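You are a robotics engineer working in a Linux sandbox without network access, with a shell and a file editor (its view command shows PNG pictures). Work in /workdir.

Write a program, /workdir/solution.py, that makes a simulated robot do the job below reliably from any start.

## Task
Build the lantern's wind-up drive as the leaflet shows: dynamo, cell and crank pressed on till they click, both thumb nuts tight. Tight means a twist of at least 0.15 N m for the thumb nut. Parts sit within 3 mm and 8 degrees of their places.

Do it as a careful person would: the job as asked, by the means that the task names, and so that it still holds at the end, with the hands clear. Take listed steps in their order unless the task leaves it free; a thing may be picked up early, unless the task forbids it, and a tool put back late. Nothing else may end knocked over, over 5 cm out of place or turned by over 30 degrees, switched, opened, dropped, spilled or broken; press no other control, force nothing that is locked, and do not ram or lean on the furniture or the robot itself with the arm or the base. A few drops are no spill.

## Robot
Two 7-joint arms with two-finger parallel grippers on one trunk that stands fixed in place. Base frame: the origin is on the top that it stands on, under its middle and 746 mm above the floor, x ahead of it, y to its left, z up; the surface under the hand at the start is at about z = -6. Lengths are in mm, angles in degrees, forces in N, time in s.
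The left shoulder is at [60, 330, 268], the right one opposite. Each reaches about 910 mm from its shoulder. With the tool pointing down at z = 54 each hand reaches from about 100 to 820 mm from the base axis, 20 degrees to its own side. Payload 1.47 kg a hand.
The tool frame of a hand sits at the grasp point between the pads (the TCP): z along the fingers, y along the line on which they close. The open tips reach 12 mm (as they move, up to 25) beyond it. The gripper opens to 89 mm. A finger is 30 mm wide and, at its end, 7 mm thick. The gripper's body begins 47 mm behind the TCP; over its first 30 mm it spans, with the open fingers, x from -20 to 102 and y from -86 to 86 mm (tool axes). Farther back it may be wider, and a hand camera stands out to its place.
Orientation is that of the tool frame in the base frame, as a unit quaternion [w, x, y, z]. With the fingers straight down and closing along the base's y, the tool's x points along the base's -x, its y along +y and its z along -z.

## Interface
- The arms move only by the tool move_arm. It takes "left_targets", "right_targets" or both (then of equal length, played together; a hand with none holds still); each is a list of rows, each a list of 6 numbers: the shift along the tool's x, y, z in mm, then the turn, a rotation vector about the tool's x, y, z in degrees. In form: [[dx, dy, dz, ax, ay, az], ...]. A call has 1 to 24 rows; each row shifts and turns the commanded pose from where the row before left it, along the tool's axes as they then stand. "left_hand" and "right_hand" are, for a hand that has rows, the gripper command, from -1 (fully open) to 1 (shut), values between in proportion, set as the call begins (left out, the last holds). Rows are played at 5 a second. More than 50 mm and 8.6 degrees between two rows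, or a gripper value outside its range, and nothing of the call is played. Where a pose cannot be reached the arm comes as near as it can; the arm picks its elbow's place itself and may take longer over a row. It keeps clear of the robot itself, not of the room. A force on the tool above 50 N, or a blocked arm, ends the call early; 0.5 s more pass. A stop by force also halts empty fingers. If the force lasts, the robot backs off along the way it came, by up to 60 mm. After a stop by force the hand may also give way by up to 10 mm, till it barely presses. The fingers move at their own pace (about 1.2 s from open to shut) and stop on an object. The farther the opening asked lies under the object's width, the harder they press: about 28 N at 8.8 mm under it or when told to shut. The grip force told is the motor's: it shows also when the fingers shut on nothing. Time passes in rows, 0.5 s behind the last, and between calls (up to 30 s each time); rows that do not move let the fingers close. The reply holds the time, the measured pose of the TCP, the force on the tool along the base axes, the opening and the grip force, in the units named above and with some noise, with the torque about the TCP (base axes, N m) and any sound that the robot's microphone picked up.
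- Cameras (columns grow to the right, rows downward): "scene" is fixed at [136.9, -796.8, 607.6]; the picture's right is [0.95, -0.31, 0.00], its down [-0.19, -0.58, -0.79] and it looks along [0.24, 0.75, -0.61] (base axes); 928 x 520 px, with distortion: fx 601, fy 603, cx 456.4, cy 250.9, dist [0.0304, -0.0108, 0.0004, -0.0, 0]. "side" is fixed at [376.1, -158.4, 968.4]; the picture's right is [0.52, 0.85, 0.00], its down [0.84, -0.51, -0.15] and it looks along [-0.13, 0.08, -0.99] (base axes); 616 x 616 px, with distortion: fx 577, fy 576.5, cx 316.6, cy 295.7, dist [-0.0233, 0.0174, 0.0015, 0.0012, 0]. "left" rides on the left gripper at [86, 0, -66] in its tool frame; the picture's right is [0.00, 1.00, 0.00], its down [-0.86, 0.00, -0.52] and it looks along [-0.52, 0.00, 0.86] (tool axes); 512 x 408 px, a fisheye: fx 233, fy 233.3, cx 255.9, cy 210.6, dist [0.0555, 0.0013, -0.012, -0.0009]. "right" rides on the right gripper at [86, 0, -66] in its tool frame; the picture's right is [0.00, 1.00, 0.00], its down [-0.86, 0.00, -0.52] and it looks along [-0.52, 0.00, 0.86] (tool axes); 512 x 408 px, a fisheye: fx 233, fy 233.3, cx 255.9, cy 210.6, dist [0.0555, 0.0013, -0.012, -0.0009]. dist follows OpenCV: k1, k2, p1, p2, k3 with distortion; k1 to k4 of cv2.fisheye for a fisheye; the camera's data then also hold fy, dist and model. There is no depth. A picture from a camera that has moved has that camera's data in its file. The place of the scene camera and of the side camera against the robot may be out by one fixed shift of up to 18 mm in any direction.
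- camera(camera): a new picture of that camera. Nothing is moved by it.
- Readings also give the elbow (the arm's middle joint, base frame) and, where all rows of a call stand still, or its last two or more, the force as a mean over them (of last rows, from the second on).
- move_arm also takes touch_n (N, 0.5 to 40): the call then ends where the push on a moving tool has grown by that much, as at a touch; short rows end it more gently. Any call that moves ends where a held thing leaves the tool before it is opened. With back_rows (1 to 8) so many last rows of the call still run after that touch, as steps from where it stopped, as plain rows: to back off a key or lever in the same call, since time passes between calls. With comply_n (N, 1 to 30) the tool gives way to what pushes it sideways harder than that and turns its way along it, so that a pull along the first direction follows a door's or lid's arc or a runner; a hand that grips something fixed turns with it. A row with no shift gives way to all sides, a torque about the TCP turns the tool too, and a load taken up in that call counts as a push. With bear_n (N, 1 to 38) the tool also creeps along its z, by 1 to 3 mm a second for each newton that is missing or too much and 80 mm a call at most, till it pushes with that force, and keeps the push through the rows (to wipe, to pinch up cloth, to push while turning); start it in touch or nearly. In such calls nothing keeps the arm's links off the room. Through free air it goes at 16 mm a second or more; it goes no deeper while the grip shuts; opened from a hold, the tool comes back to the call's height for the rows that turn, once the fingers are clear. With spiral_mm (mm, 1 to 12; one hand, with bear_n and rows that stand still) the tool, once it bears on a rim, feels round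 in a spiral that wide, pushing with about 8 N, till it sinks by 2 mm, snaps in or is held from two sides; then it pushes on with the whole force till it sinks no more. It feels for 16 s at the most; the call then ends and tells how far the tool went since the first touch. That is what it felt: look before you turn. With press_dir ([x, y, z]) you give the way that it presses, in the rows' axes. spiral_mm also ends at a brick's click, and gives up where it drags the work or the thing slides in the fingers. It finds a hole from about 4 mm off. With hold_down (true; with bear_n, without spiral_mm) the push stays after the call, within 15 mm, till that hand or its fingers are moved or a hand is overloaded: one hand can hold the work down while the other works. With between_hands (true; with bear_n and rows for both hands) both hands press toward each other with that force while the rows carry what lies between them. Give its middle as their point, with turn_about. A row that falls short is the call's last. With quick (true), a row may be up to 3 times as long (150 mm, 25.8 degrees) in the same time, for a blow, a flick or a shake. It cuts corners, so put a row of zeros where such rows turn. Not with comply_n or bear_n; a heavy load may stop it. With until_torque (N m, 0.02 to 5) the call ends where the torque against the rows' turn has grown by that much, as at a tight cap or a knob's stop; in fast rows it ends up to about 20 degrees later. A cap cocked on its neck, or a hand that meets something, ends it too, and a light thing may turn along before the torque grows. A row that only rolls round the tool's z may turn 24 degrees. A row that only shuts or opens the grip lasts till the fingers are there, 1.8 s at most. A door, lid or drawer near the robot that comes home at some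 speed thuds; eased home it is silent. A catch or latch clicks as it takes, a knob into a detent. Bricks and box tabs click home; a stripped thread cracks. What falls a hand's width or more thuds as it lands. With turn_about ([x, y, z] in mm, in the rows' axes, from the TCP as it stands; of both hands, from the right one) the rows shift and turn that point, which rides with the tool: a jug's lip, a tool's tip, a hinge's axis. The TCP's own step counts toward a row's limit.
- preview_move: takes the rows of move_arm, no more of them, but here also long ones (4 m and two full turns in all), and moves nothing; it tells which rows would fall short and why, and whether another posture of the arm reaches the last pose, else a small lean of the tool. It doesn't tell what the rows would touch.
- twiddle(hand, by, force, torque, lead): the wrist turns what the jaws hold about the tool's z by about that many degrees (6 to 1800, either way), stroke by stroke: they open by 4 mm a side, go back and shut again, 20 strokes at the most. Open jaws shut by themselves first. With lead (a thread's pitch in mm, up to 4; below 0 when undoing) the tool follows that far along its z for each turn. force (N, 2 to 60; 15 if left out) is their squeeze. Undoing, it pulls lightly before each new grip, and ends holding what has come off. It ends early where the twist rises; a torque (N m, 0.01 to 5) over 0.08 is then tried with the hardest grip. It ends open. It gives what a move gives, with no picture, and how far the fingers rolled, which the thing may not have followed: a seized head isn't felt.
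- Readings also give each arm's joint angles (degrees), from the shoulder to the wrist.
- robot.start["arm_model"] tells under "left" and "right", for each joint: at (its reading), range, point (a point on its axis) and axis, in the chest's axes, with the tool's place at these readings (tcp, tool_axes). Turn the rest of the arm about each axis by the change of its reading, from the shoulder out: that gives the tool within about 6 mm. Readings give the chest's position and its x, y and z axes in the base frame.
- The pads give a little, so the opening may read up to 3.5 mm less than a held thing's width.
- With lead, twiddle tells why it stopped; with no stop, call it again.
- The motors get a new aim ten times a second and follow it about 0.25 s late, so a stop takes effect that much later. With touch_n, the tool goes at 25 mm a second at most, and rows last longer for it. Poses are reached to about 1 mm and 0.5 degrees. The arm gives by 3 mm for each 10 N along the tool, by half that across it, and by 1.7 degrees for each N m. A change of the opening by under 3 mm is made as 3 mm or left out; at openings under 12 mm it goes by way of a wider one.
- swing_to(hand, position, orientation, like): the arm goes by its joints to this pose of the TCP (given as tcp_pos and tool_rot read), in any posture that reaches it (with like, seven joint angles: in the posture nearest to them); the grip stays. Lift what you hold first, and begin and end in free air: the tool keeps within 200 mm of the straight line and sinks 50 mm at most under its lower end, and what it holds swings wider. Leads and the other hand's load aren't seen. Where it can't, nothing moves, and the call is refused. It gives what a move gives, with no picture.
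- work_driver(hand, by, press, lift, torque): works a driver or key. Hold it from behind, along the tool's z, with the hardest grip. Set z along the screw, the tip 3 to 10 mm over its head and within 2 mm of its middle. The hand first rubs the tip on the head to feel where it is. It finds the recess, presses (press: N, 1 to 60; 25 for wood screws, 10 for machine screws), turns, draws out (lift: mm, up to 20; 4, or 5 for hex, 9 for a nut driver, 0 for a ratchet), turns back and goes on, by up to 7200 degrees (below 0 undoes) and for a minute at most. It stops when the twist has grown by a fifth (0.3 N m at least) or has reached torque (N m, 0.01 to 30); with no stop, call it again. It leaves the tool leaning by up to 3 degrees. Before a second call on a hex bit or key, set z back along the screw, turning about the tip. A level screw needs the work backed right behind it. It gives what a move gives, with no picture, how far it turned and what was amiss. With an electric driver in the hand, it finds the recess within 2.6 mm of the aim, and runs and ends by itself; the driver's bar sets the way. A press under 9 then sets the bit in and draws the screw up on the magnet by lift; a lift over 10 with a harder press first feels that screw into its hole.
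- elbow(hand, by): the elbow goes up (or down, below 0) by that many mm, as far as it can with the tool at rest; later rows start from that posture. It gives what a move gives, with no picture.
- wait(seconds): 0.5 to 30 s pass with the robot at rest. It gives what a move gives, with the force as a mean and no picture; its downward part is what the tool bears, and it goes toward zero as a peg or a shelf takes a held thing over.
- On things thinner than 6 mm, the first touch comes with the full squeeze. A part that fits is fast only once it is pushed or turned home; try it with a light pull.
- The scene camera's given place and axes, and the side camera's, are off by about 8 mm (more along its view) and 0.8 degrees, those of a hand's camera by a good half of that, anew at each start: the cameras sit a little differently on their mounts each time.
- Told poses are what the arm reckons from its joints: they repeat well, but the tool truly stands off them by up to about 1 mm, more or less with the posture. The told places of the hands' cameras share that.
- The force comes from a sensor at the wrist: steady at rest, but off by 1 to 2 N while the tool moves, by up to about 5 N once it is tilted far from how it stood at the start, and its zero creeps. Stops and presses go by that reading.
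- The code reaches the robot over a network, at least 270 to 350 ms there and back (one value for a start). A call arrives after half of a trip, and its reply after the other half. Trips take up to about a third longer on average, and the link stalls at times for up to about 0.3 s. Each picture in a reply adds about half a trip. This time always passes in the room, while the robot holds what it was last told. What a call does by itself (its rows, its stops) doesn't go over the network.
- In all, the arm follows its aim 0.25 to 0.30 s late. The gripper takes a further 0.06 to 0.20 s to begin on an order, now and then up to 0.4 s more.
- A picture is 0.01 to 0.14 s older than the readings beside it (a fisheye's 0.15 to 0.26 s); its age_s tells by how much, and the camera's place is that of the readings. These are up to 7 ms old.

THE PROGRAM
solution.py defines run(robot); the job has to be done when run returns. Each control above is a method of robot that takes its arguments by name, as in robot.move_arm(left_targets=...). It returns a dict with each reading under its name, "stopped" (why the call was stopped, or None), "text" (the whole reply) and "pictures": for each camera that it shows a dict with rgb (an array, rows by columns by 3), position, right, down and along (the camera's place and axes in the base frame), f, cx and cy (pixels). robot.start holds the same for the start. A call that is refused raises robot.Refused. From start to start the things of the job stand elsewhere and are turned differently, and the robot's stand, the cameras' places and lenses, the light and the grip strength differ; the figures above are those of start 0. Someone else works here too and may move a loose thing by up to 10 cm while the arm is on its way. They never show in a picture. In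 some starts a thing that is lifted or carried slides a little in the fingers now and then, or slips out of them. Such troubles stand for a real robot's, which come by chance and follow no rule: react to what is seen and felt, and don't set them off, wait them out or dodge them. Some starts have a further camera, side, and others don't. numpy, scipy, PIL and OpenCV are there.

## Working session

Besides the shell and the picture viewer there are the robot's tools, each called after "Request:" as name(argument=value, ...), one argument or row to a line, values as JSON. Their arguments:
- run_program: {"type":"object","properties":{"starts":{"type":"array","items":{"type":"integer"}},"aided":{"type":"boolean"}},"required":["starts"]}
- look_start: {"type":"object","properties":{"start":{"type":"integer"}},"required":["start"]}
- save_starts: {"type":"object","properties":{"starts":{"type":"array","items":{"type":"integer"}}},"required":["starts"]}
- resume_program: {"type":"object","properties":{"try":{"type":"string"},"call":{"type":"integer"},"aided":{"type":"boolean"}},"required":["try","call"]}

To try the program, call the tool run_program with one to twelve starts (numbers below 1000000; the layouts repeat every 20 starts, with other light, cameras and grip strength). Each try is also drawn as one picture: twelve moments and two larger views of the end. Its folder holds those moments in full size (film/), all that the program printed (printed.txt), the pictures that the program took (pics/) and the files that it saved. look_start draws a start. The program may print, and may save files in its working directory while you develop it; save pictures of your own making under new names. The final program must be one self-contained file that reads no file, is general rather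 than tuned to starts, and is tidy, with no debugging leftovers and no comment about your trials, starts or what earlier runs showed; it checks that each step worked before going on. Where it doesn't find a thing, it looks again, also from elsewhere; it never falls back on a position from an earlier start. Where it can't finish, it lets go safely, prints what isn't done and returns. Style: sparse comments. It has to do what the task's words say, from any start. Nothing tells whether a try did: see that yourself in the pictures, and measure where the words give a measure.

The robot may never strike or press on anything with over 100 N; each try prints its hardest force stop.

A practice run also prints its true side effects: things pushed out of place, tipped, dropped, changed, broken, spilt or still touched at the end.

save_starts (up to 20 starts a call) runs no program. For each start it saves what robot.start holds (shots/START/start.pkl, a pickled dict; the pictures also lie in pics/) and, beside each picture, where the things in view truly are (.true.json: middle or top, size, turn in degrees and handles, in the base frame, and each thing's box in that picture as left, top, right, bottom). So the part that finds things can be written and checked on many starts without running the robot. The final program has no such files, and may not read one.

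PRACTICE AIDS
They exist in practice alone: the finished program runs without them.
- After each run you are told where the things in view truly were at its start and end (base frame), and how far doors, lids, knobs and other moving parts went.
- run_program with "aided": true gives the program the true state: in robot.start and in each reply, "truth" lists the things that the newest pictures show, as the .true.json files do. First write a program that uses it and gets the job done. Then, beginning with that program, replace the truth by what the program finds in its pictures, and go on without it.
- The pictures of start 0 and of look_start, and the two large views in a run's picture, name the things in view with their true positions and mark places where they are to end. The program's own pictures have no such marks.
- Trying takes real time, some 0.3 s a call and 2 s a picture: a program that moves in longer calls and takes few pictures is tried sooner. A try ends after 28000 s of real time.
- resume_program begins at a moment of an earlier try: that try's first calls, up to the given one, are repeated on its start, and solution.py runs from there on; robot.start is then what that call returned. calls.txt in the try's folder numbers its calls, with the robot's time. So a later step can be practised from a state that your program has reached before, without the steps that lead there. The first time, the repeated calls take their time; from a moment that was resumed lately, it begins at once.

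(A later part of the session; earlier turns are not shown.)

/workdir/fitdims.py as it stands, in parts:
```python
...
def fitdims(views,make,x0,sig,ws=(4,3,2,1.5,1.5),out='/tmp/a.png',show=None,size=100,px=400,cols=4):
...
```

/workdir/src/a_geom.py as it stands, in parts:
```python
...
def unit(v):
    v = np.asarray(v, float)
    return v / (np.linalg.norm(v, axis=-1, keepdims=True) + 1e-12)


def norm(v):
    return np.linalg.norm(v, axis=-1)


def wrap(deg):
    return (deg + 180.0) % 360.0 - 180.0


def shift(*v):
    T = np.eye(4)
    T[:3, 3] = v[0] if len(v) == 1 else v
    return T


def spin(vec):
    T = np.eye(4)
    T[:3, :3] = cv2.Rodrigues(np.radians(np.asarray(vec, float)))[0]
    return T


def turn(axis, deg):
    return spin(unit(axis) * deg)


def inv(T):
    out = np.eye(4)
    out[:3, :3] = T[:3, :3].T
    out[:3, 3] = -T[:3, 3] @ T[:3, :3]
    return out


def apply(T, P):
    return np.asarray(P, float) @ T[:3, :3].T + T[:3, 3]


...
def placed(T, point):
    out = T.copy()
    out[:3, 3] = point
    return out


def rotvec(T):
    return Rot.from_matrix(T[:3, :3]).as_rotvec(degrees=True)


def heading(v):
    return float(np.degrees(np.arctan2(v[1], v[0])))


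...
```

View /tmp/a.png

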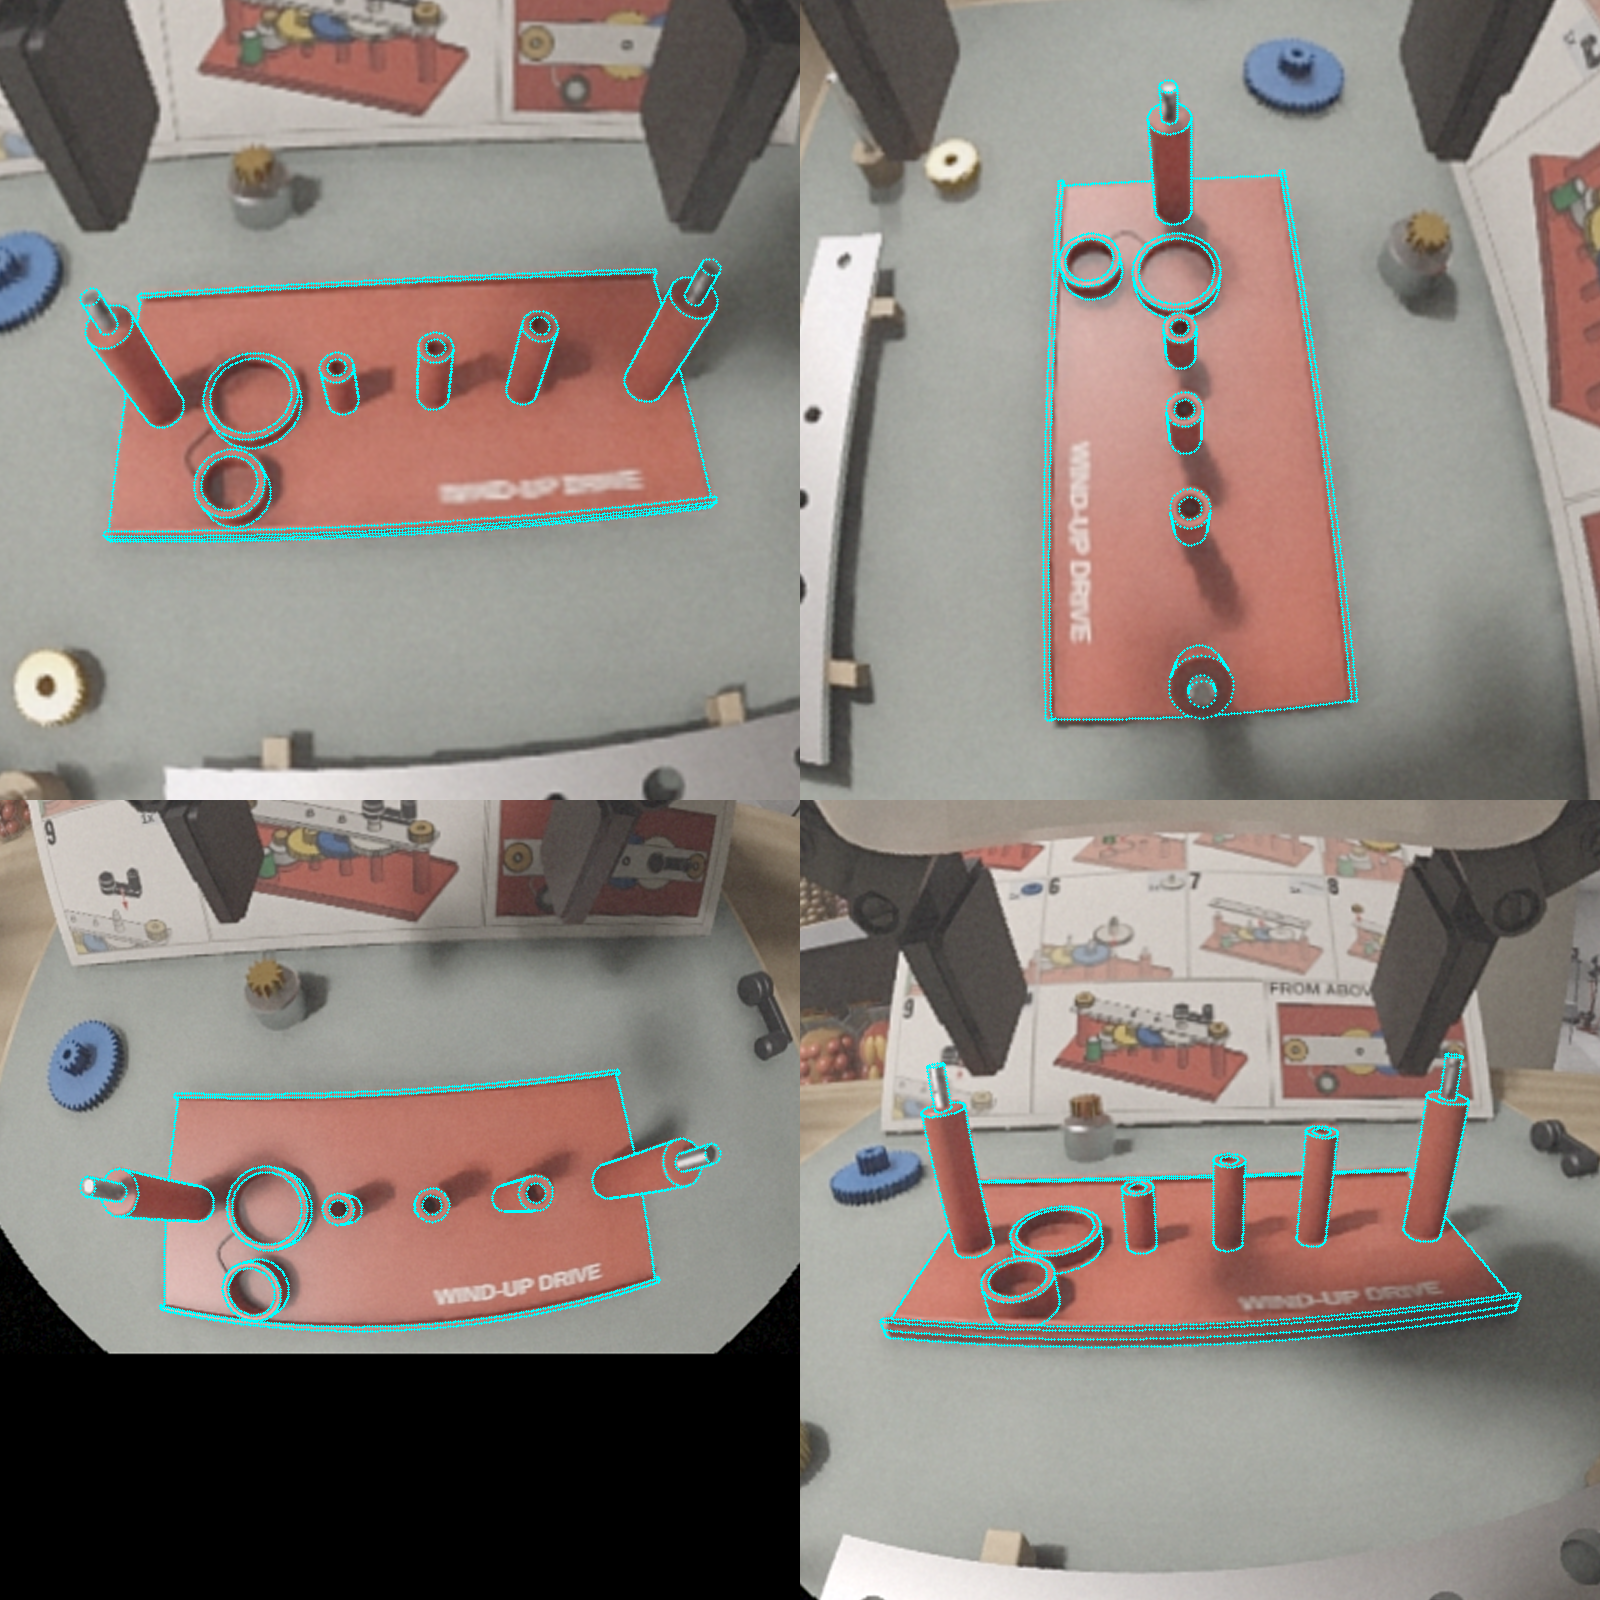

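```bash
cd /workdir
cat > src/c_arm.py <<'E'


# ---------------------------------------------------------------- arms

DOWN = turn(Y, 180)
FULL_OPEN = 88.8
STILL = [0.0] * 6


class Trouble(Exception):
    pass


def tip_reach(opening):
    """How far the finger tips stand beyond the TCP."""
    return np.sqrt(55.0 ** 2 - (opening / 2 - 9) ** 2) - 29.9


class Chain:
    def __init__(self, model, chest):
        self.at = np.array(model["at"])
        self.low, self.high = np.array(model["range"]).T
        self.points = apply(chest, model["point"])
        self.axes = unit(model["axis"]) @ chest[:3, :3].T
        tool = shift(model["tcp"])
        tool[:3, :3] = Rot.from_matrix(np.transpose(model["tool_axes"])).as_matrix()
        self.tool = chest @ tool

    def forward(self, q):
        turns = Rot.from_rotvec(self.axes * np.radians(q - self.at)[:, None]).as_matrix()
        T, points, axes = np.eye(4), np.zeros((7, 3)), np.zeros((7, 3))
        for i in range(7):
            points[i], axes[i] = T[:3, :3] @ self.points[i] + T[:3, 3], T[:3, :3] @ self.axes[i]
            T[:3, :3] = T[:3, :3] @ turns[i]
            T[:3, 3] = points[i] - T[:3, :3] @ self.points[i]
        return T @ self.tool, points, axes

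    def solve(self, T, seed):
        """Joint angles for T that keep the seed's upper-arm roll, or None."""
        q = np.array(seed, float)
        for _ in range(25):
            now, points, axes = self.forward(q)
            err = np.r_[(T[:3, 3] - now[:3, 3]) / 300, np.radians(rotvec(T @ inv(now)))]
            if np.abs(err).max() < 2e-4:
                return q
            J = np.hstack([np.cross(axes, now[:3, 3] - points) / 300, axes]).T
            J[:, 2] = 0
            dq = np.degrees(J.T @ np.linalg.solve(J @ J.T + 1e-3 * np.eye(6), err))
            q += dq * min(1, 35 / np.abs(dq[:6]).max())
        return None

    def margin(self, q):
        return np.minimum(q - self.low, self.high - q)

    def postures(self, T, wrists=((0, 0, 60), (20, 140, -40), (-20, -140, -40))):
        way = heading(apply(T, [0, 0, -250]) - self.points[0]) * np.sign(self.axes[0, 2])
        for upper, roll, bend in wrists:
            q = np.array([way, 0, upper, 125, roll, bend, 0], float)
            q[6] = heading((inv(self.forward(q)[0]) @ T)[:3, 0]) * np.sign(self.axes[6] @ self.tool[:3, 2])
            q = self.solve(T, q)
            if q is not None:
                q[[0, 4, 6]] = wrap(q[[0, 4, 6]])
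                if self.margin(q).min() > 3:
                    yield q


class Arm:
    def __init__(self, robot, name, readings):
        self.robot, self.name, self.readings = robot, name, readings
        chest = shift(readings["chest position"])
        chest[:3, :3] = np.transpose(readings["chest axes"])
        self.chain = Chain(readings["arm_model"][name], chest)
        self.aim = self.pose

    def read(self, key):
        return np.array(self.readings[f"{self.name}_{key}"], float)

    @property
    def pose(self):
        T = shift(self.read("tcp_pos"))
        T[:3, :3] = Rot.from_quat(np.roll(self.read("tool_rot"), -1)).as_matrix()
        return T

    @property
    def joints(self):
        return self.read("joint angles")

    @property
    def opening(self):
        return float(self.read("opening"))

    @property
    def force(self):
        return self.read("ft_force")

    def call(self, control, **args):
        reply = getattr(self.robot, control)(**args)
        self.readings.update(reply)
        return reply

    def play(self, rows, opening=None, **options):
        options[self.name + "_targets"] = [[float(v) for v in row] for row in rows]
        if opening is not None:
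            options[self.name + "_hand"] = float(np.clip(1 - 2 * opening / FULL_OPEN, -1, 1))
        return self.call("move_arm", **options)

    def grip(self, opening):
        return self.play([STILL], opening)

    def rest(self, seconds=0.5):
        return self.call("wait", seconds=seconds)

    def rows_to(self, T, step):
        way, twist = T[:3, 3] - self.aim[:3, 3], rotvec(inv(self.aim) @ T)
        n = int(max(norm(way) / step, norm(twist) / 7)) + 1
        return [np.r_[way @ (self.aim @ spin(twist * i / n))[:3, :3], twist] / n for i in range(n)]

    def line(self, T, step=25.0, **options):
        rows = self.rows_to(T, step)
        for i in range(0, len(rows), 24):
            reply = self.play(rows[i:i + 24], **options)
            if reply["stopped"]:
                break
        arrived = not reply["stopped"] and norm(self.pose[:3, 3] - T[:3, 3]) < 1.5
        self.aim = T.copy() if arrived else self.pose
        return reply

    def swing(self, T, q):
        reply = self.call("swing_to", hand=self.name, position=T[:3, 3].tolist(), like=q.tolist(),
                          orientation=np.roll(Rot.from_matrix(T[:3, :3]).as_quat(), 1).tolist())
        self.aim = self.pose if reply["stopped"] else T.copy()
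        return reply
E
cat > dbg.py <<'E'


import pickle
class Spy:
    def __init__(s, robot, quiet=False):
        s.r = robot; s.start = robot.start; s.Refused = robot.Refused; s.n = 0; s.log = open('log.txt', 'w'); s.last = dict(robot.start)
    def __getattr__(s, name):
        def f(**a):
            s.n += 1
            try:
                r = getattr(s.r, name)(**a)
            except s.r.Refused as e:
                print(s.n, name, 'REFUSED', e, {k: np.round(v, 1).tolist() for k, v in a.items() if k in ('position', 'like')}, file=s.log, flush=True); raise
            s.last.update(r)
            h = a.get('hand') or ('left' if 'left_targets' in a else 'right' if 'right_targets' in a else getattr(s, 'h', 'right') if 'h' in s.__dict__ else 'right')
            s.h = h
            opts = {k: (np.round(np.sum(v, 0), 1).tolist() if 'targets' in k else round(v, 2) if isinstance(v, float) else v) for k, v in a.items() if k not in ('position', 'like', 'orientation', 'hand')}
            extra = [l for l in r['text'].split('\n') if not l.startswith(('left_', 'right_', 'chest', 'clock', 'left joints', 'right joints'))]
            st = f"t{r['clock']} p{r[h + '_tcp_pos']} F{r[h + '_ft_force']} M{r[h + '_wrist_torque']} o{r[h + '_opening']} g{r[h + '_finger_force']}" if h + '_tcp_pos' in r else ''
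            if name == 'swing_to': st += f" q{np.round(r[h + '_joint angles']).astype(int).tolist()}"
            print(s.n, h[0], name, str(opts).replace("'", '').replace(' ', ''), st.replace(', ', ','), r['stopped'] or '', ' | '.join(extra), file=s.log, flush=True)
            return r
        return f
    def note(s, *a):
        print('##', *a, file=s.log, flush=True)
E
cat > exp1.py <<'E'
def run(robot):
    robot = Spy(robot); rd = dict(robot.start)
    L, R = Arm(robot, 'left', rd), Arm(robot, 'right', rd)
    def D(p, yaw): return shift(p) @ turn(Z, yaw) @ DOWN
    def sw(a, T, k=0):
        qs = list(a.chain.postures(T)); robot.note(np.round(qs).tolist())
        try: a.swing(T, qs[k]); return True
        except Exception as e: robot.note('fail', e)
    n = [0]
    def snap(a, tag):
        a.rest(); r = robot.camera(camera=a.name)
        pickle.dump((r['pictures'][a.name], {k: v for k, v in rd.items() if k != 'pictures'}), open(f'snap{n[0]:03d}_{a.name}_{tag}.pkl', 'wb')); n[0] += 1
        robot.note(tag, [(t['name'], t['centre'], t['yaw'], t['tilt']) for t in r['truth'] if tag in t['name'] or 'frame' in t['name']])
        return {t['name']: t for t in r['truth']}
    F = shift(391.17, -149.97, 3) @ turn(Z, -86.59)
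    sw(L, D([350, 450, 300], 60))
    def pick(p, yaw, w, tipz, tag):
        T = D([p[0], p[1], 3 + tipz + tip_reach(w)], yaw)
        sw(R, placed(T, [p[0], p[1], 140])); R.grip(w + 16); t = snap(R, tag)
        R.line(T, 10); R.grip(0); R.rest(); R.line(placed(T, [p[0], p[1], 180]), 12); snap(R, tag)
    def put(xy, yaw, w, tipz, rim, tag, push=10, off=0):
        T = D(apply(F, [xy[0] + off, xy[1], rim + tipz + tip_reach(w)]), yaw)
        sw(R, placed(T, [T[0, 3], T[1, 3], 180])); R.line(shift(0, 0, 5) @ T, 10); snap(R, tag); robot.note('rim at', T[:3, 3])
        R.line(shift(0, 0, -3) @ T, 1, touch_n=3); R.rest()
        R.play([STILL] * 3, bear_n=push, spiral_mm=3); R.rest(); R.aim = R.pose
    def free(w, tag):
        R.grip(w + 8); R.line(placed(R.aim, [R.aim[0, 3], R.aim[1, 3], 160]), 12); snap(R, tag)
    sw(R, D([470, -100, 160], 0)); t = snap(R, 'dynamo')
    pick(t['dynamo']['centre'], 0, 28, 9, 'dynamo'); put((-55, 0), -86.6, 28, 9, 12, 'dynamo', 30); free(28, 'dynamo')
    for i, (x, h) in enumerate(((-22.5, 29), (10, 39), (42.5, 49))):
        pick(apply(F, [-125 - 45 * i, -140, 0]), 93.4, 6, 48, 'axle'); put((x, 0), 93.4, 6, 48, h, 'axle', off=i * 0.8); free(6, 'axle')
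    pick([446, 26], 0, 49, 1.5, 'blue'); put((10, 0), 93.4, 49, 1.5, 72, 'blue', off=1); free(49, 'blue')
    pick(apply(F, [25 - 6, -140, 0]), 93.4, 30, 7, 'plate'); put((-6, 0), 93.4, 30, -5, 76, 'plate'); free(30, 'plate')
    pick([282, -36], 0, 24, 2, 'nut'); put((90, 0), 93.4, 24, 2, 76, 'nut', 6)
    R.call('twiddle', hand='right', by=1800, force=15, torque=0.2, lead=1.0); snap(R, 'nut')
    R.call('twiddle', hand='right', by=1800, force=15, torque=0.2, lead=1.0); R.aim = R.pose; free(24, 'nut')
    R.grip(70)
    for p, yaw in (([215, -392, 150], 160), ([207, -330, 150], 180), ([207, -330, 150], 90)):
        for k in range(3):
            if sw(R, D(p, yaw), k):
                robot.preview_move(right_targets=[[0, 0, 20, 0, 0, 0]] * 6)
        snap(R, 'white')
E
cat src/a_geom.py src/c_arm.py dbg.py exp1.py > solution.py
```

```text
(no output)
```

Request:
run_program(
  starts=[0],
  aided=true,
)

```text
start 0: the program ran to its end; ended at 394 s after 180 calls; force stops 0; side effects: none; picture: runs/004_start0/film.png
truly, at the start (base frame, mm): axle middle [239.0, 56.0, 36.0], turned -87.0 degrees; axle middle [241.0, 11.0, 36.0], turned -87.0 degrees; axle middle [244.0, -34.0, 36.0], turned -87.0 degrees; yellow gear middle [392.0, 126.0, 9.0], turned 164.0 degrees; blue gear middle [446.0, 26.0, 12.0], turned 113.0 degrees; white gear middle [215.0, -392.0, 22.0], turned -54.0 degrees; top plate middle [253.0, -184.0, 17.0], turned -87.0 degrees; dynamo middle [486.0, -87.0, 19.0], turned -31.0 degrees; storage cell middle [292.0, 125.0, 3.0], turned 121.0 degrees; thumb nut middle [282.0, -36.0, 8.0], turned -101.0 degrees; thumb nut middle [207.0, -330.0, 8.0], turned 15.0 degrees; lantern crank middle [474.0, -366.0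, 12.0], turned -168.0 degrees; lantern drive frame middle [391.0, -150.0, 41.0], turned -87.0 degrees; leaflet middle [619.0, -137.0, 136.0], turned -87.0 degrees; project board middle [456.0, -146.0, 8.0], turned -87.0 degrees
truly, at the end (base frame, mm): axle middle [436.0, -197.0, 16.0], turned -101.0 degrees; axle middle [425.0, -134.0, 12.0], turned -6.0 degrees; axle middle [386.0, -132.0, 42.0], turned -71.0 degrees; yellow gear middle [392.0, 126.0, 9.0], turned 164.0 degrees; blue gear middle [413.0, -145.0, 20.0], turned 37.0 degrees; white gear middle [215.0, -392.0, 22.0], turned -54.0 degrees; top plate middle [387.0, -155.0, 67.0], turned -86.0 degrees; dynamo middle [383.0, -99.0, 26.0], turned -114.0 degrees; storage cell middle [292.0, 125.0, 3.0], turned 121.0 degrees; thumb nut middle [431.0, -249.0, 21.0], turned -81.0 degrees; thumb nut middle [208.0, -329.0, 8.0], turned 15.0 degrees; lantern crank middle [474.0, -366.0, 12.0], turned -168.0 degrees; lantern drive frame middle [387.0, -154.0, 41.0], turned -86.0 degrees; project board middle [456.0, -146.0, 8.0], turned -87.0 degrees
```

```bash
cd /workdir; grep -v 'camera\|^## \[' runs/004_start0/log.txt | sed 's/right_targets://; s/{seconds:0.5}//;s/\.0,/,/g; s/move_arm/mv/' | cut -c1-330 | awk 'NR<=42'
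```

```text
1 l swing_to {} t2.6 p[350.5,450,299.5] F[0.2,-0.6,-0.2] M[0.09,0.01,0.0] o88.8 g0.2 q[-22,-32,-1,135,0,78,-142]  
2 r swing_to {} t4.6 p[470,-100,160.1] F[-0.4,0.4,-0.1] M[-0.06,-0.06,0.0] o88.8 g0.1 q[30,5,0,123,0,52,-150]  
3 r wait  t6.0 p[470,-100,160.0] F[-0.4,0.2,-0.2] M[-0.03,-0.06,0.0] o88.8 g0.1  
## dynamo [('dynamo', [486, -87, 19.0], -31, 0), ('lantern drive frame', [391, -150, 41.0], -87, 0)]
5 r swing_to {} t7.6 p[486.5,-86.8,140.2] F[-0.3,0.5,-0.3] M[-0.06,-0.06,0.0] o88.8 g0.0 q[30,10,0,120,0,50,-150]  
6 r mv {[0,0,0,0,0,0.0],right_hand:0.01} t9.5 p[486.3,-87.2,139.9] F[-0.5,0.5,-0.4] M[-0.07,-0.09,0.0] o44.0 g0.1  
7 r wait  t10.8 p[486.3,-87.2,139.9] F[-0.4,0.5,-0.3] M[-0.09,-0.07,0.0] o44.0 g0.1  
## dynamo [('dynamo', [486, -87, 19.0], -31, 0), ('lantern drive frame', [391, -150, 41.0], -87, 0)]
9 r mv {[0,0,103.1,0,0,0.0]} t14.3 p[485.8,-87,36.8] F[-0.4,0.5,0.1] M[-0.08,-0.07,0.0] o44.0 g0.1  
10 r mv {[0,0,0,0,0,0.0],right_hand:1.0} t15.9 p[485.7,-87.1,36.9] F[-0.4,0.5,0.2] M[-0.07,-0.09,0.0] o27.5 g28.6  
11 r wait  t17.3 p[485.7,-87.1,36.9] F[-0.5,0.5,0.2] M[-0.08,-0.09,0.0] o27.5 g28.1  
12 r mv {[-0,0,-143.1,0,0,0.0]} t20.5 p[485.4,-87.4,179.4] F[-0.3,0.6,-1.5] M[-0.09,-0.05,0.0] o27.5 g28.1  
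13 r wait  t21.9 p[485.5,-87.3,179.5] F[-0.4,0.3,-1.1] M[-0.05,-0.07,0.0] o27.5 g28.0  
## dynamo [('dynamo', [486, -87, 161.0], -31, 0), ('lantern drive frame', [391, -150, 41.0], -87, 0)]
15 r swing_to {} t25.2 p[387.9,-94.4,179.8] F[-0.5,0.7,-1.0] M[-0.1,-0.09,0.0] o27.5 g27.9 q[34,-9,2,135,0,54,-58]  
16 r mv {[0,0,126.1,0,0,0.0]} t28.7 p[387.7,-95.6,53.8] F[-0.7,0.4,-0.9] M[-0.06,-0.1,0.0] o27.5 g28.1  
17 r wait  t30.0 p[387.5,-95.4,53.9] F[-0.7,0.5,-0.8] M[-0.08,-0.09,0.01] o27.5 g27.8  
## dynamo [('dynamo', [388, -96, 36.0], -115, 2), ('lantern drive frame', [391, -150, 41.0], -87, 0)]
## rim at [387.89856709 -95.0673796   48.87225575]
19 r mv {touch_n:3,[0,0,8,0,0,0.0]} t33.1 p[387.5,-94.8,45.7] F[-0.6,0.9,-0.8] M[-0.04,-0.08,0.0] o27.5 g27.6  
20 r wait  t34.4 p[387.6,-94.7,45.9] F[-0.6,0.8,-0.7] M[-0.06,-0.06,0.01] o27.5 g27.9  
21 r mv {bear_n:30,spiral_mm:3,[0,0,0,0,0,0.0]} t51.9 p[386.1,-95.3,44.5] F[4.3,-2.7,9.0] M[-0.15,-0.13,0.02] o27.5 g28.3  the right tool went since the first touch: [-2, -1, -0.1]
22 r wait  t53.2 p[386,-95.2,44.5] F[4,-2.8,9.3] M[-0.14,-0.13,0.02] o27.5 g27.8  
23 r mv {[0,0,0,0,0,0.0],right_hand:0.19} t55.3 p[385.9,-95.1,44.6] F[-0.2,0.6,-0.7] M[-0.09,-0.03,-0.01] o35.6 g0.1  
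24 r mv {[0.1,1.1,-115.5,0,0,0.0]} t58.2 p[381.5,-95.6,153.6] F[-0.6,0.4,-0.5] M[-0.06,-0.09,0.0] o35.6 g0.0  
25 r wait  t59.5 p[381.6,-95.5,153.3] F[-0.5,0.4,-0.5] M[-0.07,-0.07,0.0] o35.6 g0.0  
## dynamo [('dynamo', [387, -96, 26.0], -116, 0), ('lantern drive frame', [390, -151, 41.0], -87, 0)]
27 r swing_to {} t65.0 p[243.6,-33.5,139.7] F[-0.2,0.4,-0.6] M[-0.05,-0.03,0.0] o35.6 g0.0 q[56,-16,2,149,1,47,145]  
28 r mv {[0,0,0,0,0,0.0],right_hand:0.5} t66.5 p[243.6,-33.5,139.7] F[-0.1,0.4,-0.7] M[-0.05,-0.02,0.0] o21.6 g0.1  
29 r wait  t67.8 p[243.6,-33.5,139.8] F[-0.1,0.4,-0.7] M[-0.05,-0.03,0.0] o21.6 g0.1  
## axle [('axle', [239, 56, 36.0], -87, 0), ('axle', [241, 11, 36.0], -87, 0), ('axle', [244, -34, 36.0], -87, 0), ('lantern drive frame', [390, -151, 41.0], -87, 0)]
31 r mv {[0,0,64.2,0,0,0.0]} t70.5 p[244,-34.1,75.5] F[-0.3,0.1,-0.6] M[-0.02,-0.05,0.0] o21.6 g0.0  
32 r mv {[0,0,0,0,0,0.0],right_hand:1.0} t71.9 p[244.1,-34,75.4] F[-0.4,0.3,-0.6] M[-0.05,-0.05,0.0] o5.9 g27.0  
33 r wait  t73.3 p[244.1,-34,75.4] F[-0.3,0.2,-0.7] M[-0.02,-0.05,0.0] o5.9 g26.5  
34 r mv {[-0,0,-104.2,0,0,0.0]} t75.9 p[243.6,-33.6,180.4] F[-0.1,0.4,-0.4] M[-0.05,-0.01,0.0] o5.9 g27.3  
35 r wait  t77.2 p[243.7,-33.6,180.1] F[0,0.3,-0.6] M[-0.05,0,0.0] o5.9 g26.4  
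## axle [('axle', [239, 56, 36.0], -87, 0), ('axle', [241, 11, 36.0], -87, 0), ('axle', [244, -34, 141.0], -87, 0), ('lantern drive frame', [390, -151, 41.0], -87, 0)]
37 r swing_to {} t80.0 p[389.1,-126.5,180.3] F[-0.3,0.9,-0.6] M[-0.13,-0.04,0.0] o5.9 g26.9 q[32,-12,0,138,0,54,119]  
38 r mv {[0,0,70.2,0,0,0.0]} t83.3 p[389.4,-127,109.7] F[0,0.8,-0.5] M[-0.12,-0.01,0.0] o5.9 g26.8  
39 r wait  t84.6 p[389.4,-127,109.8] F[-0.1,0.8,-0.5] M[-0.11,-0.02,0.0] o5.9 g26.8  
## axle [('axle', [239, 56, 36.0], -87, 0), ('axle', [241, 11, 36.0], -87, 0), ('axle', [390, -127, 70.0], -87, 0), ('lantern drive frame', [390, -151, 41.0], -87, 0)]
## rim at [ 389.83168654 -127.50983711  104.77174773]
```

```bash
cd /workdir; cat > lg.sh <<'E'
grep -v 'camera' $1/log.txt | sed 's/\(right\|left\)_targets://; s/\(right\|left\)_hand/h/; s/{seconds:0.5}//;s/\.0,/,/g; s/\.0\]/]/g; s/move_arm/mv/; s/-0,/0,/g; s/lantern //g; s/, /,/g'
E
sh lg.sh runs/004_start0 | awk 'NR>42' | grep 'touch_n\|bear_n\|twiddle\|rim at\|preview\|REFUSED\|fail\|## plate\|## blue\|## nut' | cut -c1-420; sh lg.sh runs/004_start0 | grep '## axle' | cut -c1-200;  sh lg.sh runs/004_start0 | tail -32 | grep swing
```

```text
## rim at [ 389.83168654 -127.50983711  104.77174773]
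41 r mv {touch_n:3,[0,0,8,0,0,0]} t87.5 p[390.3,-127.3,105.1] F[-0.3,0.5,0.3] M[-0.1,-0.03,0.01] o5.9 g26.4 stopped in row 8 (right hand): the force on the tool changed by as much as was asked; the commanded pose now lies on the row's line,as far along as the tool got stopped in row 8 (right hand): the force on the tool changed by as much as was asked; the commanded pose now lies on the row's line,as far along as the
43 r mv {bear_n:10,spiral_mm:3,[0,0,0,0,0,0]} t97.7 p[385.7,-128.8,80.3] F[-0.4,0.5,0.3] M[-0.13,0.03,0] o5.7 g26.7 stopped in row 3 (right hand): it sank and bears again,or is held from two sides; the commanded pose is now the measured one the right tool went since the first touch: [-5.2,-1.7,-24.8] | stopped in row 3 (right hand): it sank and bears again,or is held from two sides; the commanded pose is now the meas
## rim at [ 391.81239046 -160.75087819  114.77174773]
63 r mv {touch_n:3,[0,0,8,0,0,0]} t129.4 p[392.3,-160.6,114.9] F[0.1,0.3,-0.1] M[-0.05,0.01,0] o5.9 g26.9 stopped in row 8 (right hand): the force on the tool changed by as much as was asked; the commanded pose now lies on the row's line,as far along as the tool got stopped in row 8 (right hand): the force on the tool changed by as much as was asked; the commanded pose now lies on the row's line,as far along as the t
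65 r mv {bear_n:10,spiral_mm:3,[0,0,0,0,0,0]} t138.6 p[396.2,-160.7,80.4] F[0,0.6,0.8] M[-0.09,0.04,0.01] o5.9 g26.7 stopped in row 3 (right hand): it sank and bears again,or is held from two sides; the commanded pose is now the measured one the right tool went since the first touch: [3.1,-0.6,-34.5] | stopped in row 3 (right hand): it sank and bears again,or is held from two sides; the commanded pose is now the meas
## rim at [ 393.79309439 -193.99191927  124.77174773]
85 r mv {touch_n:3,[0,0,8,0,0,0]} t169.5 p[394.1,-194.4,125.5] F[0.1,0.9,0.3] M[-0.14,0.02,0] o5.7 g26.9 stopped in row 7 (right hand): the force on the tool changed by as much as was asked; the commanded pose now lies on the row's line,as far along as the tool got stopped in row 7 (right hand): the force on the tool changed by as much as was asked; the commanded pose now lies on the row's line,as far along as the to
87 r mv {bear_n:10,spiral_mm:3,[0,0,0,0,0,0]} t179.1 p[398,-195.4,81] F[-0.6,0.1,0.6] M[-0.04,0.09,0.01] o5.9 g27.0 stopped in row 3 (right hand): it sank and bears again,or is held from two sides; the commanded pose is now the measured one the right tool went since the first touch: [3.3,-1.3,-44.4] | stopped in row 3 (right hand): it sank and bears again,or is held from two sides; the commanded pose is now the measu
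## blue [('blue gear',[446,26,12],113,0),('drive frame',[387,-151,41],-87,0)]
## blue [('blue gear',[446,26,165],113,0),('drive frame',[387,-151,41],-87,0)]
## blue [('blue gear',[392,-162,89],-154,0),('drive frame',[387,-151,41],-87,0)]
## rim at [ 391.82428658 -160.95052408   99.37073052]
107 r mv {touch_n:3,[0,0,8,0,0,0]} t220.1 p[391.8,-160.9,96.4] F[0.1,0.7,-0.3] M[-0.1,0.02,0] o49.1 g27.4  
109 r mv {bear_n:10,spiral_mm:3,[0,0,0,0,0,0]} t240.5 p[392.8,-157.3,66.9] F[-2.9,0.8,9.1] M[-0.1,0,0.01] o49.1 g27.1  the right tool went since the first touch: [-0.3,2.9,-0.2]
## blue [('blue gear',[413,-143,20],36,147),('drive frame',[387,-151,41],-87,0)]
## plate [('top plate',[253,-184,17],-87,0),('drive frame',[387,-151,41],-87,0)]
## plate [('top plate',[253,-183,163],-87,0),('drive frame',[387,-151,41],-87,0)]
## plate [('top plate',[390,-150,85],-87,0),('drive frame',[387,-151,41],-87,0)]
## rim at [ 390.81311641 -143.98062323   98.77174773]
129 r mv {touch_n:3,[0,0,8,0,0,0]} t273.3 p[389.9,-144,100.9] F[0.1,0.5,0.5] M[0.03,0.05,0.02] o30.0 g27.9 stopped in row 7 (right hand): the force on the tool changed by as much as was asked; the commanded pose now lies on the row's line,as far along as the tool got stopped in row 7 (right hand): the force on the tool changed by as much as was asked; the commanded pose now lies on the row's line,as far along as the 
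131 r mv {bear_n:10,spiral_mm:3,[0,0,0,0,0,0]} t282.6 p[386.1,-144.4,92.9] F[0,0.7,1.2] M[-0.18,0.04,-0.05] o30.0 g27.7 stopped in row 3 (right hand): it sank and bears again,or is held from two sides; the commanded pose is now the measured one the right tool went since the first touch: [-4.6,-0.9,-8.1] | stopped in row 3 (right hand): it sank and bears again,or is held from two sides; the commanded pose is now the m
## plate [('top plate',[386,-152,67],-86,0),('drive frame',[386,-151,41],-87,0)]
## nut [('thumb nut',[282,-36,8],-101,0),('thumb nut',[207,-329,8],15,0),('drive frame',[386,-151,41],-87,0)]
## nut [('thumb nut',[282,-36,158],-102,0),('thumb nut',[207,-329,8],15,0),('drive frame',[386,-151,41],-87,0)]
## nut [('thumb nut',[397,-240,89],-9,0),('thumb nut',[207,-329,8],15,0),('drive frame',[386,-151,41],-87,0)]
## rim at [ 396.52325386 -239.81065156  106.01812087]
151 r mv {touch_n:3,[0,0,8,0,0,0]} t321.9 p[396.8,-239.6,105.9] F[0.5,0.3,0.1] M[-0.05,0.06,0.01] o23.2 g27.5 stopped in row 7 (right hand): the force on the tool changed by as much as was asked; the commanded pose now lies on the row's line,as far along as the tool got stopped in row 7 (right hand): the force on the tool changed by as much as was asked; the commanded pose now lies on the row's line,as far along as t
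153 r mv {bear_n:6,spiral_mm:3,[0,0,0,0,0,0]} t340.7 p[399.9,-239.5,105.8] F[-1,2.9,5.9] M[0.01,0.11,-0.02] o23.2 g28.2  the right tool went since the first touch: [2.9,0.2,-0.1]
155 r twiddle {by:1800,force:15,torque:0.2,lead:1.0} t360.3 p[395.2,-241.8,103.6] F[0.1,0.6,0] M[-0.06,0.01,0.01] o0.0 g23.4 the grip shut on nothing fingers rolled: 60.0 | strokes: 1 | stopped: the grip shut on nothing
## nut [('thumb nut',[431,-249,21],-81,90),('thumb nut',[208,-329,8],15,0),('drive frame',[387,-154,41],-86,0)]
158 r twiddle {by:1800,force:15,torque:0.2,lead:1.0} t364.5 p[395.3,-241.9,103.6] F[0.1,0.5,-0.2] M[-0.07,0,0.01] o0.0 g22.5 the jaws are shut,and hold nothing fingers rolled: 0.0 | strokes: 0 | stopped: the jaws are shut,and hold nothing
## nut [('thumb nut',[431,-249,21],-81,90),('thumb nut',[208,-329,8],15,0),('drive frame',[387,-154,41],-86,0)]
165 r preview_move {[0,0,120,0,0,0]}   right hand would fall short: row 5,6 (row 5: joint 2,4 at its end (1 is at the shoulder); short by 3.0 mm and 0.0 degrees; another posture of the arm reaches the last pose)
167 r preview_move {[0,0,120,0,0,0]}   every row is in reach
168 swing_to REFUSED it found no way there; nothing moved {'position': [215,-392,150],'like': [6.3,-25.8,-20,153.9,169,-51,-164.9]}
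## fail it found no way there; nothing moved
172 r preview_move {[0,0,120,0,0,0]}   every row is in reach
173 swing_to REFUSED it found no way there; nothing moved {'position': [207,-330,150],'like': [30.5,-31.1,-20,157.6,167.2,-52.7,-159]}
## fail it found no way there; nothing moved
## fail list index out of range
177 r preview_move {[0,0,120,0,0,0]}   right hand would fall short: row 2,3,4,5,6 (row 2: the arm would meet the robot's body; short by 8.0 mm and 0.0 degrees; no clear posture reaches the last pose from here; it does with the tool turned by [-11,11,0] degrees about the base axes)
178 swing_to REFUSED it found no way there; nothing moved {'position': [207,-330,150],'like': [30.5,-31.1,-20,157.5,167.2,-52.7,-69]}
## fail it found no way there; nothing moved
## fail list index out of range
## axle [('axle',[239,56,36],-87,0),('axle',[241,11,36],-87,0),('axle',[244,-34,36],-87,0),('drive frame',[390,-151,41],-87,0)]
## axle [('axle',[239,56,36],-87,0),('axle',[241,11,36],-87,0),('axle',[244,-34,141],-87,0),('drive frame',[390,-151,41],-87,0)]
## axle [('axle',[239,56,36],-87,0),('axle',[241,11,36],-87,0),('axle',[390,-127,70],-87,0),('drive frame',[390,-151,41],-87,0)]
## axle [('axle',[239,56,36],-87,0),('axle',[241,11,36],-87,0),('axle',[386,-129,42],-71,0),('drive frame',[387,-151,41],-86,0)]
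## axle [('axle',[239,56,36],-87,0),('axle',[241,11,36],-87,0),('axle',[386,-129,42],-71,0),('drive frame',[387,-151,41],-86,0)]
## axle [('axle',[239,56,36],-87,0),('axle',[241,11,141],-87,0),('axle',[386,-129,42],-71,0),('drive frame',[387,-151,41],-86,0)]
## axle [('axle',[239,56,36],-87,0),('axle',[392,-161,81],-87,0),('axle',[386,-129,42],-71,0),('drive frame',[387,-151,41],-86,0)]
## axle [('axle',[239,56,36],-87,0),('axle',[419,-130,12],164,90),('axle',[386,-129,42],-71,0),('drive frame',[387,-151,41],-86,0)]
## axle [('axle',[239,56,36],-87,0),('axle',[419,-130,12],164,90),('axle',[386,-129,42],-71,0),('drive frame',[387,-151,41],-86,0)]
## axle [('axle',[239,56,140],-73,0),('axle',[419,-130,12],164,90),('axle',[386,-129,42],-71,0),('drive frame',[387,-151,41],-86,0)]
## axle [('axle',[394,-195,90],-73,0),('axle',[419,-130,12],164,90),('axle',[386,-129,42],-71,0),('drive frame',[387,-151,41],-86,0)]
## axle [('axle',[398,-198,42],-70,0),('axle',[419,-130,12],164,90),('axle',[385,-129,42],-71,0),('drive frame',[387,-151,41],-87,0)]
164 r swing_to {} t373.5 p[215,-391.6,149.2] F[-0.2,0.4,-0.2] M[-0.05,-0.04,0.01] o69.9 g0.1 q[-22,-71,0,177,0,74,-2]  
166 r swing_to {} t378.8 p[215.2,-392.1,149.5] F[0.6,0.5,-0.5] M[-0.07,0.07,0.01] o69.9 g0.0 q[-53,-26,22,154,-168,-51,159]  
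168 swing_to REFUSED it found no way there; nothing moved {'position': [215,-392,150],'like': [6.3,-25.8,-20,153.9,169,-51,-164.9]}
171 r swing_to {} t382.7 p[206.7,-329.7,149.8] F[0.1,0.2,-0.4] M[-0.04,0.01,0] o69.9 g0.1 q[-34,-32,22,158,-165,-53,156]  
173 swing_to REFUSED it found no way there; nothing moved {'position': [207,-330,150],'like': [30.5,-31.1,-20,157.6,167.2,-52.7,-159]}
176 r swing_to {} t391.4 p[207.8,-329.7,149.7] F[0,0.2,-0.1] M[-0.03,0,0.01] o69.9 g0.1 q[-34,-32,23,158,-165,-53,-114]  
178 swing_to REFUSED it found no way there; nothing moved {'position': [207,-330,150],'like': [30.5,-31.1,-20,157.5,167.2,-52.7,-69]}
```

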